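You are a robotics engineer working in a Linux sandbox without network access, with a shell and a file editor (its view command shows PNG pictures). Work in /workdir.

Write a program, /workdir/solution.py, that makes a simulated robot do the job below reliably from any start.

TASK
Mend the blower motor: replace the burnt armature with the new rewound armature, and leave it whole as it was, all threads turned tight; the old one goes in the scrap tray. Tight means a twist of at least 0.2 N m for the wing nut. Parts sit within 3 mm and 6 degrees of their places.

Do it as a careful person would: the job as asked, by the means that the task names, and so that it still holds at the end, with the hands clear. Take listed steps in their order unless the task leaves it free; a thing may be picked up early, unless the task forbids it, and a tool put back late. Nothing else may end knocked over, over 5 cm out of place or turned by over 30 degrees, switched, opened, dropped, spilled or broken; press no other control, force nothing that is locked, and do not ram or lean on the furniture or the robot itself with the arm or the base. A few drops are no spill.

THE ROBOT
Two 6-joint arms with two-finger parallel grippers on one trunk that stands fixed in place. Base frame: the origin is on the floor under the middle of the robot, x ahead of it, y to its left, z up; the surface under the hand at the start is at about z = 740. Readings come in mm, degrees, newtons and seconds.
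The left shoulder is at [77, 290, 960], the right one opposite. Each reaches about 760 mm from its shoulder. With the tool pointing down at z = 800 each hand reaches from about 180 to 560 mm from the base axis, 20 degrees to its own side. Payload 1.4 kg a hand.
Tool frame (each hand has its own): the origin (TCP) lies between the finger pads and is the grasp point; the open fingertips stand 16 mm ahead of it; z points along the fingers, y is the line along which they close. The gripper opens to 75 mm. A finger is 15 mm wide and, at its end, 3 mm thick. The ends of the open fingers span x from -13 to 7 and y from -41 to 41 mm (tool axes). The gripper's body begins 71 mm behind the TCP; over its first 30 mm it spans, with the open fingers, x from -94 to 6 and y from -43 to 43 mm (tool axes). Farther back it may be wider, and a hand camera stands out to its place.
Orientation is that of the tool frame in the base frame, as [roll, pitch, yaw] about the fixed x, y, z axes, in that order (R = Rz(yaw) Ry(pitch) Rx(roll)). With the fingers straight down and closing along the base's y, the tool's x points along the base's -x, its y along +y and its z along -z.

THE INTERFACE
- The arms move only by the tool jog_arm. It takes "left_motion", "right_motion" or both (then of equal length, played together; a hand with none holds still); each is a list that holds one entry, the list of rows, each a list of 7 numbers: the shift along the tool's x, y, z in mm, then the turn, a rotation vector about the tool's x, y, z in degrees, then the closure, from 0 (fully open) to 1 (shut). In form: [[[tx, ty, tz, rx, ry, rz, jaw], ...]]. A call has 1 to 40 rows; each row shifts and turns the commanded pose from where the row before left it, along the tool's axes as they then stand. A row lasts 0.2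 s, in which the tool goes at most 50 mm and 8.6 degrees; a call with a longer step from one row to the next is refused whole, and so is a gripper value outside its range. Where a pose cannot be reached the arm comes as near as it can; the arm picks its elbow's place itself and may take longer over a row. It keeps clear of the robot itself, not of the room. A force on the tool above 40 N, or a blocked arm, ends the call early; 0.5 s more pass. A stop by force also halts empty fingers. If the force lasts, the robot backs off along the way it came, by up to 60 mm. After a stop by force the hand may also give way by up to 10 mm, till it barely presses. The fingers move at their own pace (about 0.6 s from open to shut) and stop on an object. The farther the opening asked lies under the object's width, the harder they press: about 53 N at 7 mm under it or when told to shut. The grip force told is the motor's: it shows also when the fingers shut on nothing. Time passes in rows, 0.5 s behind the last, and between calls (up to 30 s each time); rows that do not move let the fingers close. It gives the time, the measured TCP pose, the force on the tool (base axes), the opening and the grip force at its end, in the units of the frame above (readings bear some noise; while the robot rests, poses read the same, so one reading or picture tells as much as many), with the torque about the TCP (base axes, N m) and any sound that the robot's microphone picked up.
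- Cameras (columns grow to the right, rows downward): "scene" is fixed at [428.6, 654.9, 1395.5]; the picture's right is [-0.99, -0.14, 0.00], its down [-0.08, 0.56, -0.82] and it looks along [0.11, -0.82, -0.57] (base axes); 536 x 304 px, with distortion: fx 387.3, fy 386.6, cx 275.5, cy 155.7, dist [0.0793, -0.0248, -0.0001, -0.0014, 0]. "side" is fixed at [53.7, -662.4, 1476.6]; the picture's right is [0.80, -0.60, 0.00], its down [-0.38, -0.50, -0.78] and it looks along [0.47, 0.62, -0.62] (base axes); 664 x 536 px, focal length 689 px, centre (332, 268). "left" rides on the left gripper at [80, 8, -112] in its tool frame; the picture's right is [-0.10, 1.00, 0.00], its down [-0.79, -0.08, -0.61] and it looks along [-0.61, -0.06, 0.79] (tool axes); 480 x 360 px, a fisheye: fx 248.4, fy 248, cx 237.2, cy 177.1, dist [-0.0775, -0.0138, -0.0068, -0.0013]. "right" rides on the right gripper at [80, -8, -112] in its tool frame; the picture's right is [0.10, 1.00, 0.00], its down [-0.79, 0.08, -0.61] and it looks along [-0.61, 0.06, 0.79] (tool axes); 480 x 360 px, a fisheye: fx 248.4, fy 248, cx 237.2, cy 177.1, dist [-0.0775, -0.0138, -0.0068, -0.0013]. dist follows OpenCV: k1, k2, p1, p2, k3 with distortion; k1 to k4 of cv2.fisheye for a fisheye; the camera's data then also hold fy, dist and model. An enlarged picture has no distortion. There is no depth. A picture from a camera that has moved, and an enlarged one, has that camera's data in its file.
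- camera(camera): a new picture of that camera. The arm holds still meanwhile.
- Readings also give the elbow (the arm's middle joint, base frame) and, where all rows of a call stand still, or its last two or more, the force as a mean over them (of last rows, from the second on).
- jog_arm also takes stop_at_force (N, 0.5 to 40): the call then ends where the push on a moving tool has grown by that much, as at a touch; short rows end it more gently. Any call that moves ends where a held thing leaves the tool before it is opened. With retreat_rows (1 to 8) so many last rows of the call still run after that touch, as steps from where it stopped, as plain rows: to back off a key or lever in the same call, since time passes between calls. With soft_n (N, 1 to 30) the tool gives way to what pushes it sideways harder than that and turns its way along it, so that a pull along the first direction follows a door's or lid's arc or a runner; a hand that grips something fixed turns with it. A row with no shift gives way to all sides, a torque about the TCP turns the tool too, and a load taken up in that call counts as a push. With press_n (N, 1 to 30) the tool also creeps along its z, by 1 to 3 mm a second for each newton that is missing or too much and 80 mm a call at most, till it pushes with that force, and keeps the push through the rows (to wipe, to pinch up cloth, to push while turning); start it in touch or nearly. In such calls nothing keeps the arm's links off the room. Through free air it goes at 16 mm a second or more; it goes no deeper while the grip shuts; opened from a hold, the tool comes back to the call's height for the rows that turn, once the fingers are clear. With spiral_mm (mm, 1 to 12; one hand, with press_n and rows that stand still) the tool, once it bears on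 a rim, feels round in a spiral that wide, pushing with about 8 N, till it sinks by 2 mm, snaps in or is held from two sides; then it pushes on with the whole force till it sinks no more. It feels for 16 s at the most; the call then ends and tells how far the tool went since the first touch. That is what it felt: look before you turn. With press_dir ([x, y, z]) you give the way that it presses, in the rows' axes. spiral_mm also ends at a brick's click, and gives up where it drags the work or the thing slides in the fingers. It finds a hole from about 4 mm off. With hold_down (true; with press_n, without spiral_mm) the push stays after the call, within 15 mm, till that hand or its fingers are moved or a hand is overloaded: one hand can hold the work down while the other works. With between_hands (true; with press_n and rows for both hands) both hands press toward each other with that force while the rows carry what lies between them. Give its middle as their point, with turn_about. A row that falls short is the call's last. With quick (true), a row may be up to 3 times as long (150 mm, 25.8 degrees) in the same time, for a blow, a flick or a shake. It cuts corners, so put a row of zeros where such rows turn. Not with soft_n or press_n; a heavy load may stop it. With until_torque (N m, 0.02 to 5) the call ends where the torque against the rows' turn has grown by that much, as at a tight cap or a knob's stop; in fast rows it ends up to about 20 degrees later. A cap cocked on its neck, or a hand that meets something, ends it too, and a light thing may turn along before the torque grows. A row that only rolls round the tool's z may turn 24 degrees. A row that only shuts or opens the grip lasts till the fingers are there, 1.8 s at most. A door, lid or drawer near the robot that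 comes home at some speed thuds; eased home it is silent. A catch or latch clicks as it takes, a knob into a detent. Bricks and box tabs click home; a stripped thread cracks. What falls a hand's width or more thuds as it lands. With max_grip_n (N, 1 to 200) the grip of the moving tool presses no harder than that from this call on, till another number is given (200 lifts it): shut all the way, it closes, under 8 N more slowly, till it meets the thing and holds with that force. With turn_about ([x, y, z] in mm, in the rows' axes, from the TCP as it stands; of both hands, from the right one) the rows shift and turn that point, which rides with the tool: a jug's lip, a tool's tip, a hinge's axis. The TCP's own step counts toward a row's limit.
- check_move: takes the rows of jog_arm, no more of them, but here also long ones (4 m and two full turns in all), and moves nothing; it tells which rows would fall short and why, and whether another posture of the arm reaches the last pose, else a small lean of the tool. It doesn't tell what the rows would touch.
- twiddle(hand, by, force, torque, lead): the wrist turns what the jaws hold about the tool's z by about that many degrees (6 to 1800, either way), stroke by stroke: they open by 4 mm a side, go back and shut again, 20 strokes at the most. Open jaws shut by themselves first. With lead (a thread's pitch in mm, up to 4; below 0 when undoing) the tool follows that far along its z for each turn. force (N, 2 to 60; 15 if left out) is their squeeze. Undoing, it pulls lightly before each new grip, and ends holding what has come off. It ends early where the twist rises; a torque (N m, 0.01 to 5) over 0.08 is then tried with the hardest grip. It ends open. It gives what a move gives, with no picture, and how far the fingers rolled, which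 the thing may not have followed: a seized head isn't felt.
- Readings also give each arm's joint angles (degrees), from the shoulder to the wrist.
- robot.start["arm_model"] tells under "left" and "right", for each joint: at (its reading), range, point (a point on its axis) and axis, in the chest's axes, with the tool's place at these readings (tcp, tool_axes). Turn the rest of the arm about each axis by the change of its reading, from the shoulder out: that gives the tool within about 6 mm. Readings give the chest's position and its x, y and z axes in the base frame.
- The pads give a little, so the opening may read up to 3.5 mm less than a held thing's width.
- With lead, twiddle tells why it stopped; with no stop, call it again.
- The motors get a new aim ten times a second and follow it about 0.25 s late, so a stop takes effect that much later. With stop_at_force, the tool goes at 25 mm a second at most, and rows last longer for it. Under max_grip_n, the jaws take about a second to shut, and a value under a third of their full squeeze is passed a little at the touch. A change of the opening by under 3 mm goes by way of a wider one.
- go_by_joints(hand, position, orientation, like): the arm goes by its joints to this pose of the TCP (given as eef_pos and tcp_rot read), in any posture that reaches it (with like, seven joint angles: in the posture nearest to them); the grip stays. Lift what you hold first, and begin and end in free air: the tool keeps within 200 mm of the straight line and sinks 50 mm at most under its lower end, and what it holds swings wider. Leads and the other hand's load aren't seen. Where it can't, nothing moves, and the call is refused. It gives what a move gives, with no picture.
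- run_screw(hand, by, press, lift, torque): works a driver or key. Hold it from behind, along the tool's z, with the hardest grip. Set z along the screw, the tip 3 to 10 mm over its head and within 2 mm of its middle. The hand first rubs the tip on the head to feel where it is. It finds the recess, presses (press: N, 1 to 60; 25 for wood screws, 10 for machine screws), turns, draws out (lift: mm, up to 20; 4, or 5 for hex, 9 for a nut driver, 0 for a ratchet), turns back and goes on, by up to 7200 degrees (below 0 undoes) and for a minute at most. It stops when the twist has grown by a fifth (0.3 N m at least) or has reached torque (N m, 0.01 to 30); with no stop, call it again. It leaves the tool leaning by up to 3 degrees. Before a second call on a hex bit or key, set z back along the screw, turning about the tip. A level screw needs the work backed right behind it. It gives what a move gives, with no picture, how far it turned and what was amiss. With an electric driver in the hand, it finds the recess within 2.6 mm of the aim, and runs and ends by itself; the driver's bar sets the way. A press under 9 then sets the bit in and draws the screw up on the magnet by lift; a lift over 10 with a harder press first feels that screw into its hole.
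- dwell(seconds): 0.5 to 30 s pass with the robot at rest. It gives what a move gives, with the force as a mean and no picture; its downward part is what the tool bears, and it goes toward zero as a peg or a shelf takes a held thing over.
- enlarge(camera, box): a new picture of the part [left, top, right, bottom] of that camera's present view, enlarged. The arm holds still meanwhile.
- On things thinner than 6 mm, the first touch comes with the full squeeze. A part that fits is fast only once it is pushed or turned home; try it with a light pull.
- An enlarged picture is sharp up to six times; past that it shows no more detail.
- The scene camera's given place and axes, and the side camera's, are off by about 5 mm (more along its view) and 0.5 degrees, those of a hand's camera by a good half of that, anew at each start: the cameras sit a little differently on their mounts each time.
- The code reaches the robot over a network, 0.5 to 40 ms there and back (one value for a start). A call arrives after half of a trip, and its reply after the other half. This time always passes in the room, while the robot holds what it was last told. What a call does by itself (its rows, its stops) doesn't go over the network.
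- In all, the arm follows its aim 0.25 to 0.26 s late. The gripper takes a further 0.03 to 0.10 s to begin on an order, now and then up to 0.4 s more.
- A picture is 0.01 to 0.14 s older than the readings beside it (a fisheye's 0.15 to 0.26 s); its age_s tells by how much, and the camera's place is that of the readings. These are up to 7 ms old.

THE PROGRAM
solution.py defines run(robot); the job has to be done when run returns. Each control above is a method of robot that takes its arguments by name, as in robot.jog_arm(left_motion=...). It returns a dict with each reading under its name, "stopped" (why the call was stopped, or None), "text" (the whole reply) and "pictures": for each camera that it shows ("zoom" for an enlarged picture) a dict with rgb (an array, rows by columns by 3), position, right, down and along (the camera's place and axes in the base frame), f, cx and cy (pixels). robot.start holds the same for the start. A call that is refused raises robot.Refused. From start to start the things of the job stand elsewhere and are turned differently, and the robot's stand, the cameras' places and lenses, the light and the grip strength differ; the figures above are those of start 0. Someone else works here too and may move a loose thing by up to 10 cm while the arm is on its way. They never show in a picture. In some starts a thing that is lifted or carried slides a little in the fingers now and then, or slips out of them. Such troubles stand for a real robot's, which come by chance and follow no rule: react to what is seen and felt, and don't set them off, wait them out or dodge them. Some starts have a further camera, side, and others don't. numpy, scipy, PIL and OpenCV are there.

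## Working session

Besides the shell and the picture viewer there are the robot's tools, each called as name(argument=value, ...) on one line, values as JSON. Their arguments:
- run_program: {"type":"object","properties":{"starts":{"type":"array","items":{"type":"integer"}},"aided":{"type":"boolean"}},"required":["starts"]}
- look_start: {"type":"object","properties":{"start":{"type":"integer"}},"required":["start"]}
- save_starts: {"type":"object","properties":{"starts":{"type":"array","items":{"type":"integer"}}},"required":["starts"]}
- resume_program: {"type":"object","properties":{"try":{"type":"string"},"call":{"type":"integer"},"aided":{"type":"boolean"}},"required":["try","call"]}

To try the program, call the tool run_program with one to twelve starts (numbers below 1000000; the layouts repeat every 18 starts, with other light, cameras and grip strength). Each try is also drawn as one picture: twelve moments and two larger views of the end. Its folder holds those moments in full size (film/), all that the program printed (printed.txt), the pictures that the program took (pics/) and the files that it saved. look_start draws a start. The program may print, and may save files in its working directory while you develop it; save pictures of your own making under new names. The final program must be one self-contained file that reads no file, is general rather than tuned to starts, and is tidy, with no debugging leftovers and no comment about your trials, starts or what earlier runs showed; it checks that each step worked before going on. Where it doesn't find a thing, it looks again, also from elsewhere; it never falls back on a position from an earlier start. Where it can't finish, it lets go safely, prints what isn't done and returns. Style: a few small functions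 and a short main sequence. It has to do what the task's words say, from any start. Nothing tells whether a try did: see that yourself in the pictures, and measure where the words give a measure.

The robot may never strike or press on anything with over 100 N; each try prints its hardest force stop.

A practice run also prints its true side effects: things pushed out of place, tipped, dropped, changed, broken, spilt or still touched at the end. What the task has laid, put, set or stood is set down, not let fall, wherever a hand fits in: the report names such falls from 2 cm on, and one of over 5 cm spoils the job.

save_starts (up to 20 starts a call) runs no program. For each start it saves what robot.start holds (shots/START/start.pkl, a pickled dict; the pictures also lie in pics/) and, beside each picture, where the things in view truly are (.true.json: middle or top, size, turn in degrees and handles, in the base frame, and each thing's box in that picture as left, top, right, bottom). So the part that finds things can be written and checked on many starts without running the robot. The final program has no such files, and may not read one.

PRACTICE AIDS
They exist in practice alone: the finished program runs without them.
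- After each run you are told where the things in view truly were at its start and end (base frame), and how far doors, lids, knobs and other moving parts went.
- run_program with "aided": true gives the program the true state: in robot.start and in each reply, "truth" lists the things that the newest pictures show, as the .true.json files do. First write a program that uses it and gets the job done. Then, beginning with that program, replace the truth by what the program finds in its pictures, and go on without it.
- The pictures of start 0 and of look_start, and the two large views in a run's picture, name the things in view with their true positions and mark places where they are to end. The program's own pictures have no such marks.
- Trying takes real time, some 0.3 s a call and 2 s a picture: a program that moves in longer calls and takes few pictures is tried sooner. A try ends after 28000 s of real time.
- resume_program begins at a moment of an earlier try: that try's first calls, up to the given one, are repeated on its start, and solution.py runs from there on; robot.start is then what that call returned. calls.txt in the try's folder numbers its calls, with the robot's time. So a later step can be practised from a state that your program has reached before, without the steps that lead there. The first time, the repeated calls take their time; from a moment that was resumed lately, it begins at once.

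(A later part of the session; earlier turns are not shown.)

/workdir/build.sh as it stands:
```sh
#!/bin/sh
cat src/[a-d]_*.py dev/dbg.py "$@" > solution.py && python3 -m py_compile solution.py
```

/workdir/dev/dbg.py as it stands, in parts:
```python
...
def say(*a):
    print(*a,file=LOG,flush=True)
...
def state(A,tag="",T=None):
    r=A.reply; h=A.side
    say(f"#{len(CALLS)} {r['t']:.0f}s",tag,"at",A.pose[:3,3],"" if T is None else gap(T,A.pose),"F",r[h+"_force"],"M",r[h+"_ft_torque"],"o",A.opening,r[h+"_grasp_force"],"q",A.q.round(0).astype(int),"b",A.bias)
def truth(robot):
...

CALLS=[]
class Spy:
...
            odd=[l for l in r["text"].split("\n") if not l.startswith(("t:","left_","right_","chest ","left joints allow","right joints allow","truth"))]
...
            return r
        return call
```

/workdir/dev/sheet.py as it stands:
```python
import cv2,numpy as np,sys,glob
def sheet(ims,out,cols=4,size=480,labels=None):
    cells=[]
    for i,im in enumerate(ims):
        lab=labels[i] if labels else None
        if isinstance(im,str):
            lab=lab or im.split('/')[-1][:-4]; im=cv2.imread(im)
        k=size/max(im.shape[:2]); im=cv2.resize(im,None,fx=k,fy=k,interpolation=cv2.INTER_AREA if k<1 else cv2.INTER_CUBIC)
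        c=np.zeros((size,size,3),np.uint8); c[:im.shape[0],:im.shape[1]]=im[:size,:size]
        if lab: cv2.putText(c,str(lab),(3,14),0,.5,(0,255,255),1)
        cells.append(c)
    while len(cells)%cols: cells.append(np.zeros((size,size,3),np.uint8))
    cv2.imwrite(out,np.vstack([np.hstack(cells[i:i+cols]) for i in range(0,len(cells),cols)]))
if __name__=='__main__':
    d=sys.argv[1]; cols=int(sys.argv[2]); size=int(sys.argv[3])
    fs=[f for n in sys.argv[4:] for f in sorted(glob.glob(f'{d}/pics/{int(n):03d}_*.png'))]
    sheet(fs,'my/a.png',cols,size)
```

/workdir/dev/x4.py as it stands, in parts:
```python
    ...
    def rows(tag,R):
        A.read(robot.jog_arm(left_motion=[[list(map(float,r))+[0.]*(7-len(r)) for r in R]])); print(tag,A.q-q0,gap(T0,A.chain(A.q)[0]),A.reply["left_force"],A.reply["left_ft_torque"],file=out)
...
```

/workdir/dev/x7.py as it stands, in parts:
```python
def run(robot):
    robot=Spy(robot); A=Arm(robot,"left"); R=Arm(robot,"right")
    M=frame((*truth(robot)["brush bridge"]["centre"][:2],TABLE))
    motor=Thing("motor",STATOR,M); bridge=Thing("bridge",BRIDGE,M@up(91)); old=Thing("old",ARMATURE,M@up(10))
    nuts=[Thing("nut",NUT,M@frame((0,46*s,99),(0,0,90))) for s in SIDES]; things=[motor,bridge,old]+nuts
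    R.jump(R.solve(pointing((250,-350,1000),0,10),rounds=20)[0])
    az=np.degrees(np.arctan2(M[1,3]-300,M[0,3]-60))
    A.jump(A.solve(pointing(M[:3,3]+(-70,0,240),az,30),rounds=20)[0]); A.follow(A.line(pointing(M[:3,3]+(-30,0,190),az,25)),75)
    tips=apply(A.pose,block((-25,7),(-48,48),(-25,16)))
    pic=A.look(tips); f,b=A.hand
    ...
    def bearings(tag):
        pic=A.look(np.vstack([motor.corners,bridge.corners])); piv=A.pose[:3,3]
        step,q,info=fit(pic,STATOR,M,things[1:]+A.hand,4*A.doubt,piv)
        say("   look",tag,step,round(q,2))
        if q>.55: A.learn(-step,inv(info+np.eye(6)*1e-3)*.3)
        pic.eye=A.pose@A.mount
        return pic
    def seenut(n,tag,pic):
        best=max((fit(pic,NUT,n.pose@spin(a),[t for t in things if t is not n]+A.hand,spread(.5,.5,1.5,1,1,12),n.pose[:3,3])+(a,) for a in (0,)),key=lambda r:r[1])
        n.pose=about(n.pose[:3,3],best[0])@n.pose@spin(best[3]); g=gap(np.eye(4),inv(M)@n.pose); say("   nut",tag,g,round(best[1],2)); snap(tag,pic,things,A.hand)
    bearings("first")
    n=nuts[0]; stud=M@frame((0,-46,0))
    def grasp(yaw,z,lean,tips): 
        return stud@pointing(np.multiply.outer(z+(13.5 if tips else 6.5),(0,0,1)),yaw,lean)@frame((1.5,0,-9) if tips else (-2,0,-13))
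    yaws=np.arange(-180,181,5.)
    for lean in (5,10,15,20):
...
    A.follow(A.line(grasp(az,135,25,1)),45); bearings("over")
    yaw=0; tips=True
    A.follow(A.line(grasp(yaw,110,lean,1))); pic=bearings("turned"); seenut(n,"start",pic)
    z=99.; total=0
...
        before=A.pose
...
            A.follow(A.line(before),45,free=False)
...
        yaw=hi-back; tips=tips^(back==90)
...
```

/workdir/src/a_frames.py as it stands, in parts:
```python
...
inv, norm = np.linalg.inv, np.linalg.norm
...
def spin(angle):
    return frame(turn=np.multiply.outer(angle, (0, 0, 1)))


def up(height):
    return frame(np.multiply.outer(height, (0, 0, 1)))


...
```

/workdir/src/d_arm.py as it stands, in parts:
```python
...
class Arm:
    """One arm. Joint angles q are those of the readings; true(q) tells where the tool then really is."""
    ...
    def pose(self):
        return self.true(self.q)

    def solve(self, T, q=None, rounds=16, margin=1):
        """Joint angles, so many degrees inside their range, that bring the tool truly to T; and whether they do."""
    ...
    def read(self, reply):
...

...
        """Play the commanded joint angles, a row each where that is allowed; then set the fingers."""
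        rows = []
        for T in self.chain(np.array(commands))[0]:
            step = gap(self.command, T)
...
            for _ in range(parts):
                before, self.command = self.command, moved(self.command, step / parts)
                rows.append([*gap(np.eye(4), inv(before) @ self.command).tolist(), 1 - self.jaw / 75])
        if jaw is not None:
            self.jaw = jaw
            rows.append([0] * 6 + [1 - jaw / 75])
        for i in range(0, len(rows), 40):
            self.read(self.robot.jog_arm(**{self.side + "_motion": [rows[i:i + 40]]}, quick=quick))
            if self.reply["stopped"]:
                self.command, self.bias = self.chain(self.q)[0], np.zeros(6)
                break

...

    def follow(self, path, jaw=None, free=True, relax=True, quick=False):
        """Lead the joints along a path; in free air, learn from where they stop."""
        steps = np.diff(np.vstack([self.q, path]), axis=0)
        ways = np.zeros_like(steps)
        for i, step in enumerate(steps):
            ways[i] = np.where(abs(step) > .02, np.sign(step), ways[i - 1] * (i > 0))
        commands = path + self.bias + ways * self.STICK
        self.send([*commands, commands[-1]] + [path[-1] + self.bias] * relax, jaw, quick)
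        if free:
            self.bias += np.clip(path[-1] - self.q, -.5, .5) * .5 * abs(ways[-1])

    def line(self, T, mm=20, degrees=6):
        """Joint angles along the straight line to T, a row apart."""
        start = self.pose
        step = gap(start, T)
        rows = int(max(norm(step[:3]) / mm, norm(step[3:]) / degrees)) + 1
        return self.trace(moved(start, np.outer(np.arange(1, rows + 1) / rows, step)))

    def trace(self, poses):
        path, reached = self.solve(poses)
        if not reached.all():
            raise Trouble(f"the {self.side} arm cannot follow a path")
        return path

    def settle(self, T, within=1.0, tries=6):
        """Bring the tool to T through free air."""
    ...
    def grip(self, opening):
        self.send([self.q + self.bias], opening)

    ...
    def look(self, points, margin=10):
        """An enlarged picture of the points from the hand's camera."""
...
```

```bash
cd /workdir; cat runs/017_start3/log.txt | sed 's/bias \[[^]]*\]//' | cut -c1-600; python3 -c "
import sys; sys.path.insert(0,'dev')
from sheet import sheet; import glob
sheet(sorted(glob.glob('runs/017_start3/pics/*zoom.png'))[-16:],'my/a.png',6,320)"
```

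```text
mount [ 0.64 -0.97  2.68 -0.17  0.22 -0.04] 0.97038615 [  82.24    8.37 -109.77]
   look first [ 0.27  0.94 -3.75 -2.01  1.66  3.05] 0.83
3 90 0 ['ok', 'ok', 'ok', 'ok', 'ok', 'ok', 'ok', 'ok']
3 70 -70 ['ok', 'ok', 'ok', 'ok', 'ok', 'ok', 'ok', 'ok']
3 110 70 ['ok', 'ok', 'ok', 'ok', 'ok', 'ok', 'ok', 'ok']
3 70 70 ['ok', 'ok', 'ok', 'ok', 'ok', 'ok', 'ok', 'ok']
3 110 -70 ['ok', 'ok', 'ok', 'ok', 'ok', 'ok', 'ok', 'ok']
2 90 0 ['ok', 'ok', 'ok', 'ok', 'ok', 'ok']
2 70 -70 ['ok', 'ok', 'ok', 'ok', 'ok', 'ok']
2 110 70 ['ok', 'ok', 'ok', 'ok', 'ok', 'ok']
2 70 70 ['ok', 'ok', 'ok', 'ok', 'ok', 'ok']
2 110 -70 ['ok', 'ok', 'ok', 'ok', 'ok', 'ok']
   look over [-0.25 -1.08  1.25 -0.06 -0.12 -0.12] 0.9
   look over [-0.18  1.68  0.23  0.51  0.12  0.44] 0.92
   look loose [ 1.31 -0.87  0.24  0.02 -0.22  0.02] 0.91
   nut loose [  0.01 -45.98  98.83  -0.15  -0.6  134.89] 0.97
27s crank at [440.75 137.24 865.75] [-0.62  0.48 -1.   -0.02  0.17  0.1 ] F [-0.6, 0.9, -1.3] M [0.0, -0.01, 0.03] o 0.0 40.3   
28s crank at [438.81 135.71 864.93] [ 5.92  7.43 -1.83  1.2  -0.94  0.39] F [3.5, 1.1, -0.1] M [0.0, 0.0, 0.01] o 0.0 40.5   
30s crank at [435.51 131.02 865.22] [-0.48 14.33 -1.54  2.62  0.16  0.74] F [-1.7, 4.4, -2.0] M [-0.02, 0.0, 0.0] o 0.0 40.6   
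32s crank at [436.79 130.15 865.55] [-10.79  16.57  -1.2    3.55   2.29   0.39] F [-1.0, 2.1, 0.1] M [0.0, 0.03, -0.04] o 0.0 39.8   
42s crank at [438.15 127.37 865.88] [-17.92   5.3    1.13   2.75   3.28  -0.1 ] F [-1.7, 2.5, 2.0] M [0.09, 0.04, 0.03] o 0.0 40.5   
44s crank at [438.46 129.46 865.52] [-14.5   -4.2    0.76   0.62   2.88  -0.36] F [-3.2, 1.5, 2.0] M [0.05, -0.04, -0.02] o 0.0 40.2   
45s crank at [437.02 129.31 865.19] [-4.36 -7.45  0.43 -0.4   0.61 -0.48] F [-3.6, 2.9, -0.2] M [0.02, 0.06, 0.01] o 0.0 40.5   
47s crank at [436.14 127.9  865.58] [ 3.25 -0.38  0.82  0.67 -0.79  0.09] F [1.6, 3.3, 1.8] M [0.0, 0.05, -0.02] o 0.0 39.4   
```

View /workdir/my/a.png

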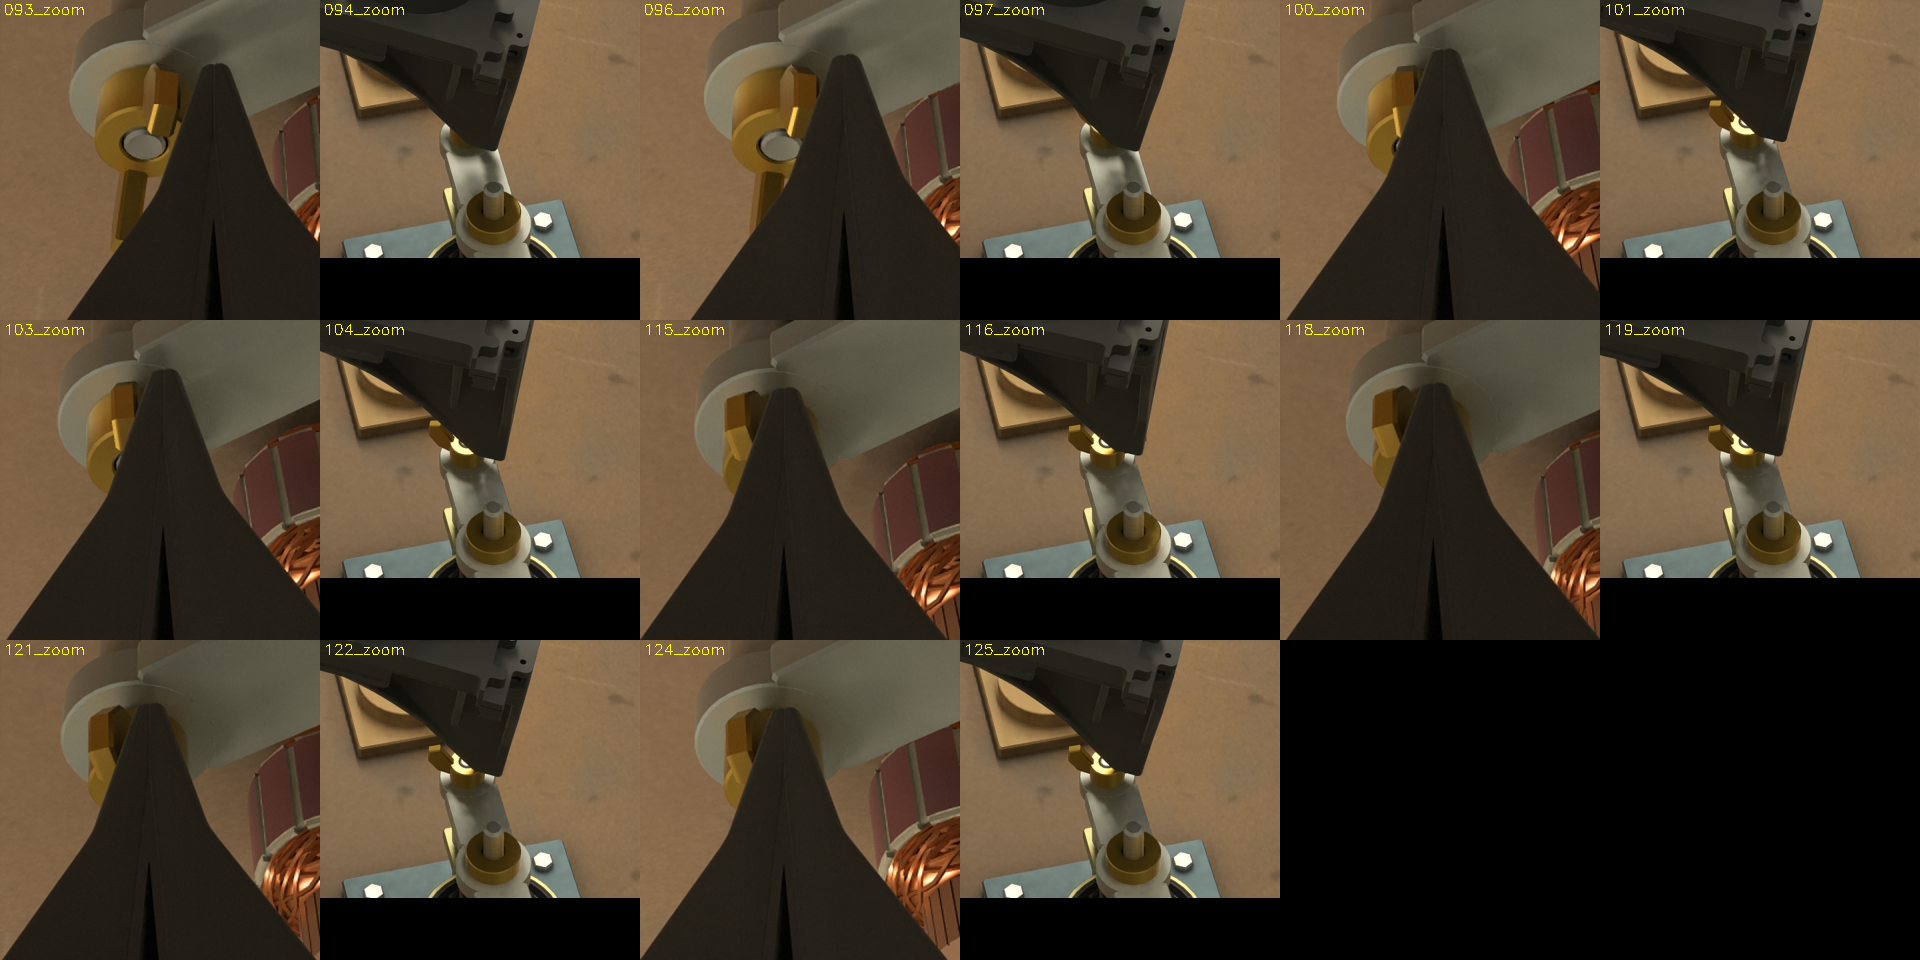

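```bash
cd /workdir; python3 - <<'EOF'
p='src/d_arm.py'; s=open(p).read()
s=s.replace("parts = int(max(norm(step[:3]) / 49, norm(step[3:]) / 8.5)) + 1","parts = int(max(norm(step[:3]) / 49, norm(step[3:]) / (25 if quick else 8.5))) + 1")
s=s.replace("def send(self, commands, jaw=None):","def send(self, commands, jaw=None, quick=False):")
s=s.replace('''[rows[i:i + 40]]}))''','''[rows[i:i + 40]]}, quick=quick))''')
s=s.replace("free=True, relax=True):","free=True, relax=True, quick=False):").replace("* relax, jaw)","* relax, jaw, quick)")
open(p,'w').write(s)
p='dev/dbg.py'; s=open(p).read()
s+='''
CALLS=[]
class Spy:
    def __init__(s,robot): s.r=robot; s.start=robot.start; s.Refused=robot.Refused; s.f=open("calls.pkl","wb")
    def __getattr__(s,name):
        def call(**kw):
            r=getattr(s.r,name)(**kw); CALLS.append(name)
            pickle.dump((name,kw,{k:v for k,v in r.items() if k!="pictures"}),s.f); s.f.flush()
            odd=[l for l in r["text"].split("\\n") if not l.startswith(("t:","left_","right_","chest ","left joints allow","right joints allow","truth"))]
            if odd and name not in ("enlarge","camera","check_move"): say("   !!",len(CALLS),name,odd)
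            return r
        return call
'''
s=s.replace('''"bias",A.bias,r["stopped"] or "",r.get("sound") or r.get("sounds") or "")''','''"q",A.q.round(0).astype(int),"b",A.bias)''').replace('''say(f"{r['t']:.0f}s",''','''say(f"#{len(CALLS)} {r['t']:.0f}s",''')
open(p,'w').write(s)
p='dev/x5.py'; s=open(p).read()
s=s.replace('''    A=Arm(robot,"left"); R=''','''    robot=Spy(robot); A=Arm(robot,"left"); R=''')
a=s.index("    yaws=np.arange"); 
s=s[:a]+'''    yaws=np.arange(-180,181,5.)
    for lean in (5,10,15,20):
        ok=A.solve(grasp(yaws,110,lean,1),rounds=25,margin=5)[1]; say(lean,yaws[ok][[0,-1]] if ok.any() else None)
        if ok.sum()>38: break
    lo,hi=yaws[ok][[0,-1]]; back=180 if hi-lo>=180 else 90; hi=(lo+hi+back)/2
    A.follow(A.line(grasp(az,135,25,1)),45); bearings("over")
    yaw=0; tips=True
    A.follow(A.line(grasp(yaw,110,lean,1))); pic=bearings("turned"); seenut(n,"start",pic)
    z=99.; total=0
    A.follow(A.line(grasp(yaw,z,lean,tips),5))
    for k in range(45):
        G=grasp(yaw,z,lean,tips); state(A,"back",G)
        A.settle(G,2); A.grip(0); state(A,"shut",G)
        ys=np.linspace(yaw,hi,int((hi-yaw)/15.1)+2)[1:]
        A.follow(A.trace(grasp(ys,z+(ys-yaw)/360,lean,tips)),free=False,quick=True); z+=(hi-yaw)/360; state(A,"turned",grasp(hi,z,lean,tips))
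        n.pose=n.pose@spin(hi-yaw)@up((hi-yaw)/360); total+=hi-yaw
        before=A.pose
        if z>102 or k<2:
            A.follow(A.line(up(4)@A.pose),free=False,relax=False); state(A,"pull",before)
            if (A.pose-before)[2,3]>3:
                say("free?",total); A.follow(A.line(up(10)@A.pose)); state(A,"lift",before); n.pose=A.pose@inv(before)@n.pose; seenut(n,"lifted",bearings("lifted")); A.look(n.corners); break
            A.follow(A.line(before),45,free=False)
        else: A.grip(45)
        if k%4==0: seenut(n,"turn%d_%d"%(k,total),bearings("turn"))
        yaw=hi-back; tips=tips^(back==90)
        ys=np.linspace(hi,yaw,int((hi-yaw)/15.1)+2)[1:]
        A.follow(A.trace(grasp(ys,z,lean,tips)),quick=True)
'''
open('dev/x7.py','w').write(s)
EOF
./build.sh dev/x7.py
```

```text
(no output)
```

run_program(starts=[0,3], aided=true)

```text
start 0: the program ran to its end; ended at 272 s after 179 calls; force stops 0; side effects: none; picture: runs/018_start0/film.png
truly, at the start (base frame, mm): rewound armature middle [634.0, 115.0, 796.0], turned 174.0 degrees; brush bridge middle [497.0, 70.0, 831.0], turned -90.0 degrees; wing nut middle [497.0, 116.0, 848.0], turned -90.0 degrees; wing nut middle [497.0, 24.0, 848.0], turned -90.0 degrees; burnt armature middle [497.0, 70.0, 806.0], turned -90.0 degrees; scrap top [515.0, -350.0, 744.0], turned -90.0 degrees
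truly, at the end (base frame, mm): rewound armature middle [634.0, 115.0, 796.0], turned 174.0 degrees; brush bridge middle [497.0, 70.0, 831.0], turned -90.0 degrees; wing nut middle [497.0, 116.0, 848.0], turned -90.0 degrees; wing nut middle [526.0, 29.0, 754.0], turned 152.0 degrees; burnt armature middle [497.0, 70.0, 806.0], turned -90.0 degrees; scrap top [515.0, -350.0, 744.0], turned -90.0 degrees; leaflet middle [850.0, 54.0, 873.0], turned -95.0 degrees; scrap tray middle [515.0, -350.0, 755.0], turned -90.0 degrees

start 3: the program crashed; ended at 18 s after 15 calls; force stops 0; side effects: none; picture: runs/018_start3/film.png
truly, at the start (base frame, mm): rewound armature middle [549.0, 120.0, 796.0], turned 142.0 degrees; brush bridge middle [447.0, 170.0, 831.0], turned -90.0 degrees; wing nut middle [447.0, 216.0, 848.0], turned -90.0 degrees; wing nut middle [447.0, 124.0, 848.0], turned -90.0 degrees; burnt armature middle [447.0, 170.0, 806.0], turned -90.0 degrees; scrap top [465.0, -250.0, 744.0], turned -90.0 degrees; scrap tray middle [465.0, -250.0, 755.0], turned -90.0 degrees
truly, at the end (base frame, mm): rewound armature middle [549.0, 120.0, 796.0], turned 142.0 degrees; brush bridge middle [447.0, 170.0, 831.0], turned -90.0 degrees; wing nut middle [447.0, 216.0, 848.0], turned -90.0 degrees; wing nut middle [447.0, 124.0, 848.0], turned -27.0 degrees; burnt armature middle [447.0, 170.0, 806.0], turned -90.0 degrees; scrap top [465.0, -250.0, 744.0], turned -90.0 degrees; leaflet middle [769.0, 48.0, 873.0], turned -85.0 degrees; scrap tray middle [465.0, -250.0, 755.0], turned -90.0 degrees
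Traceback (most recent call last):
  File "solution.py", line 536, in run
    A.follow(A.trace(grasp(ys,z,lean,tips)),quick=True)
             ~~~~~~~^^^^^^^^^^^^^^^^^^^^^^^
  File "solution.py", line 402, in trace
    raise Trouble(f"the {self.side} arm cannot follow a path")
<run_path>.Trouble: the left arm cannot follow a path
```

```bash
cd /workdir; cat runs/018_start3/log.txt | sed 's/ b \[[^]]*\]//; s/at \[[^]]*\]//' | cut -c1-170 | tail -n +6
```

```text
   nut start [ -0.01 -45.87  98.75  -0.03  -0.05  88.76] 0.93
#10 12s back  [-1.37 -0.68  0.78 -0.05  0.26 -0.16] F [0.4, 0.7, 0.1] M [-0.01, 0.01, 0.01] o 45.0 0.0 q [22 43 73 61 91 26]
#11 13s shut  [-1.2   0.31  0.69  0.14  0.21 -0.12] F [-0.3, 0.6, 0.3] M [0.12, 0.01, -0.01] o 30.6 53.9 q [22 43 73 61 91 26]
#12 15s turned  [ 0.62 -0.8   0.14  0.14 -0.25 -0.05] F [-0.3, 0.4, 0.2] M [0.11, 0.19, 0.0] o 30.6 54.1 q [20 39 80 62 94 86]
#13 16s pull  [-0.1   0.4   0.51  0.06 -0.01  0.01] F [-0.4, -1.5, -3.2] M [-0.01, 0.0, -0.02] o 30.6 53.8 q [20 39 80 62 94 86]
   look turn [ 1.16 -0.48  0.13  0.48 -0.39  0.02] 0.93
   nut turn0_62 [  0.02 -45.88  98.96  -0.1   -0.58 152.65] 0.93
```

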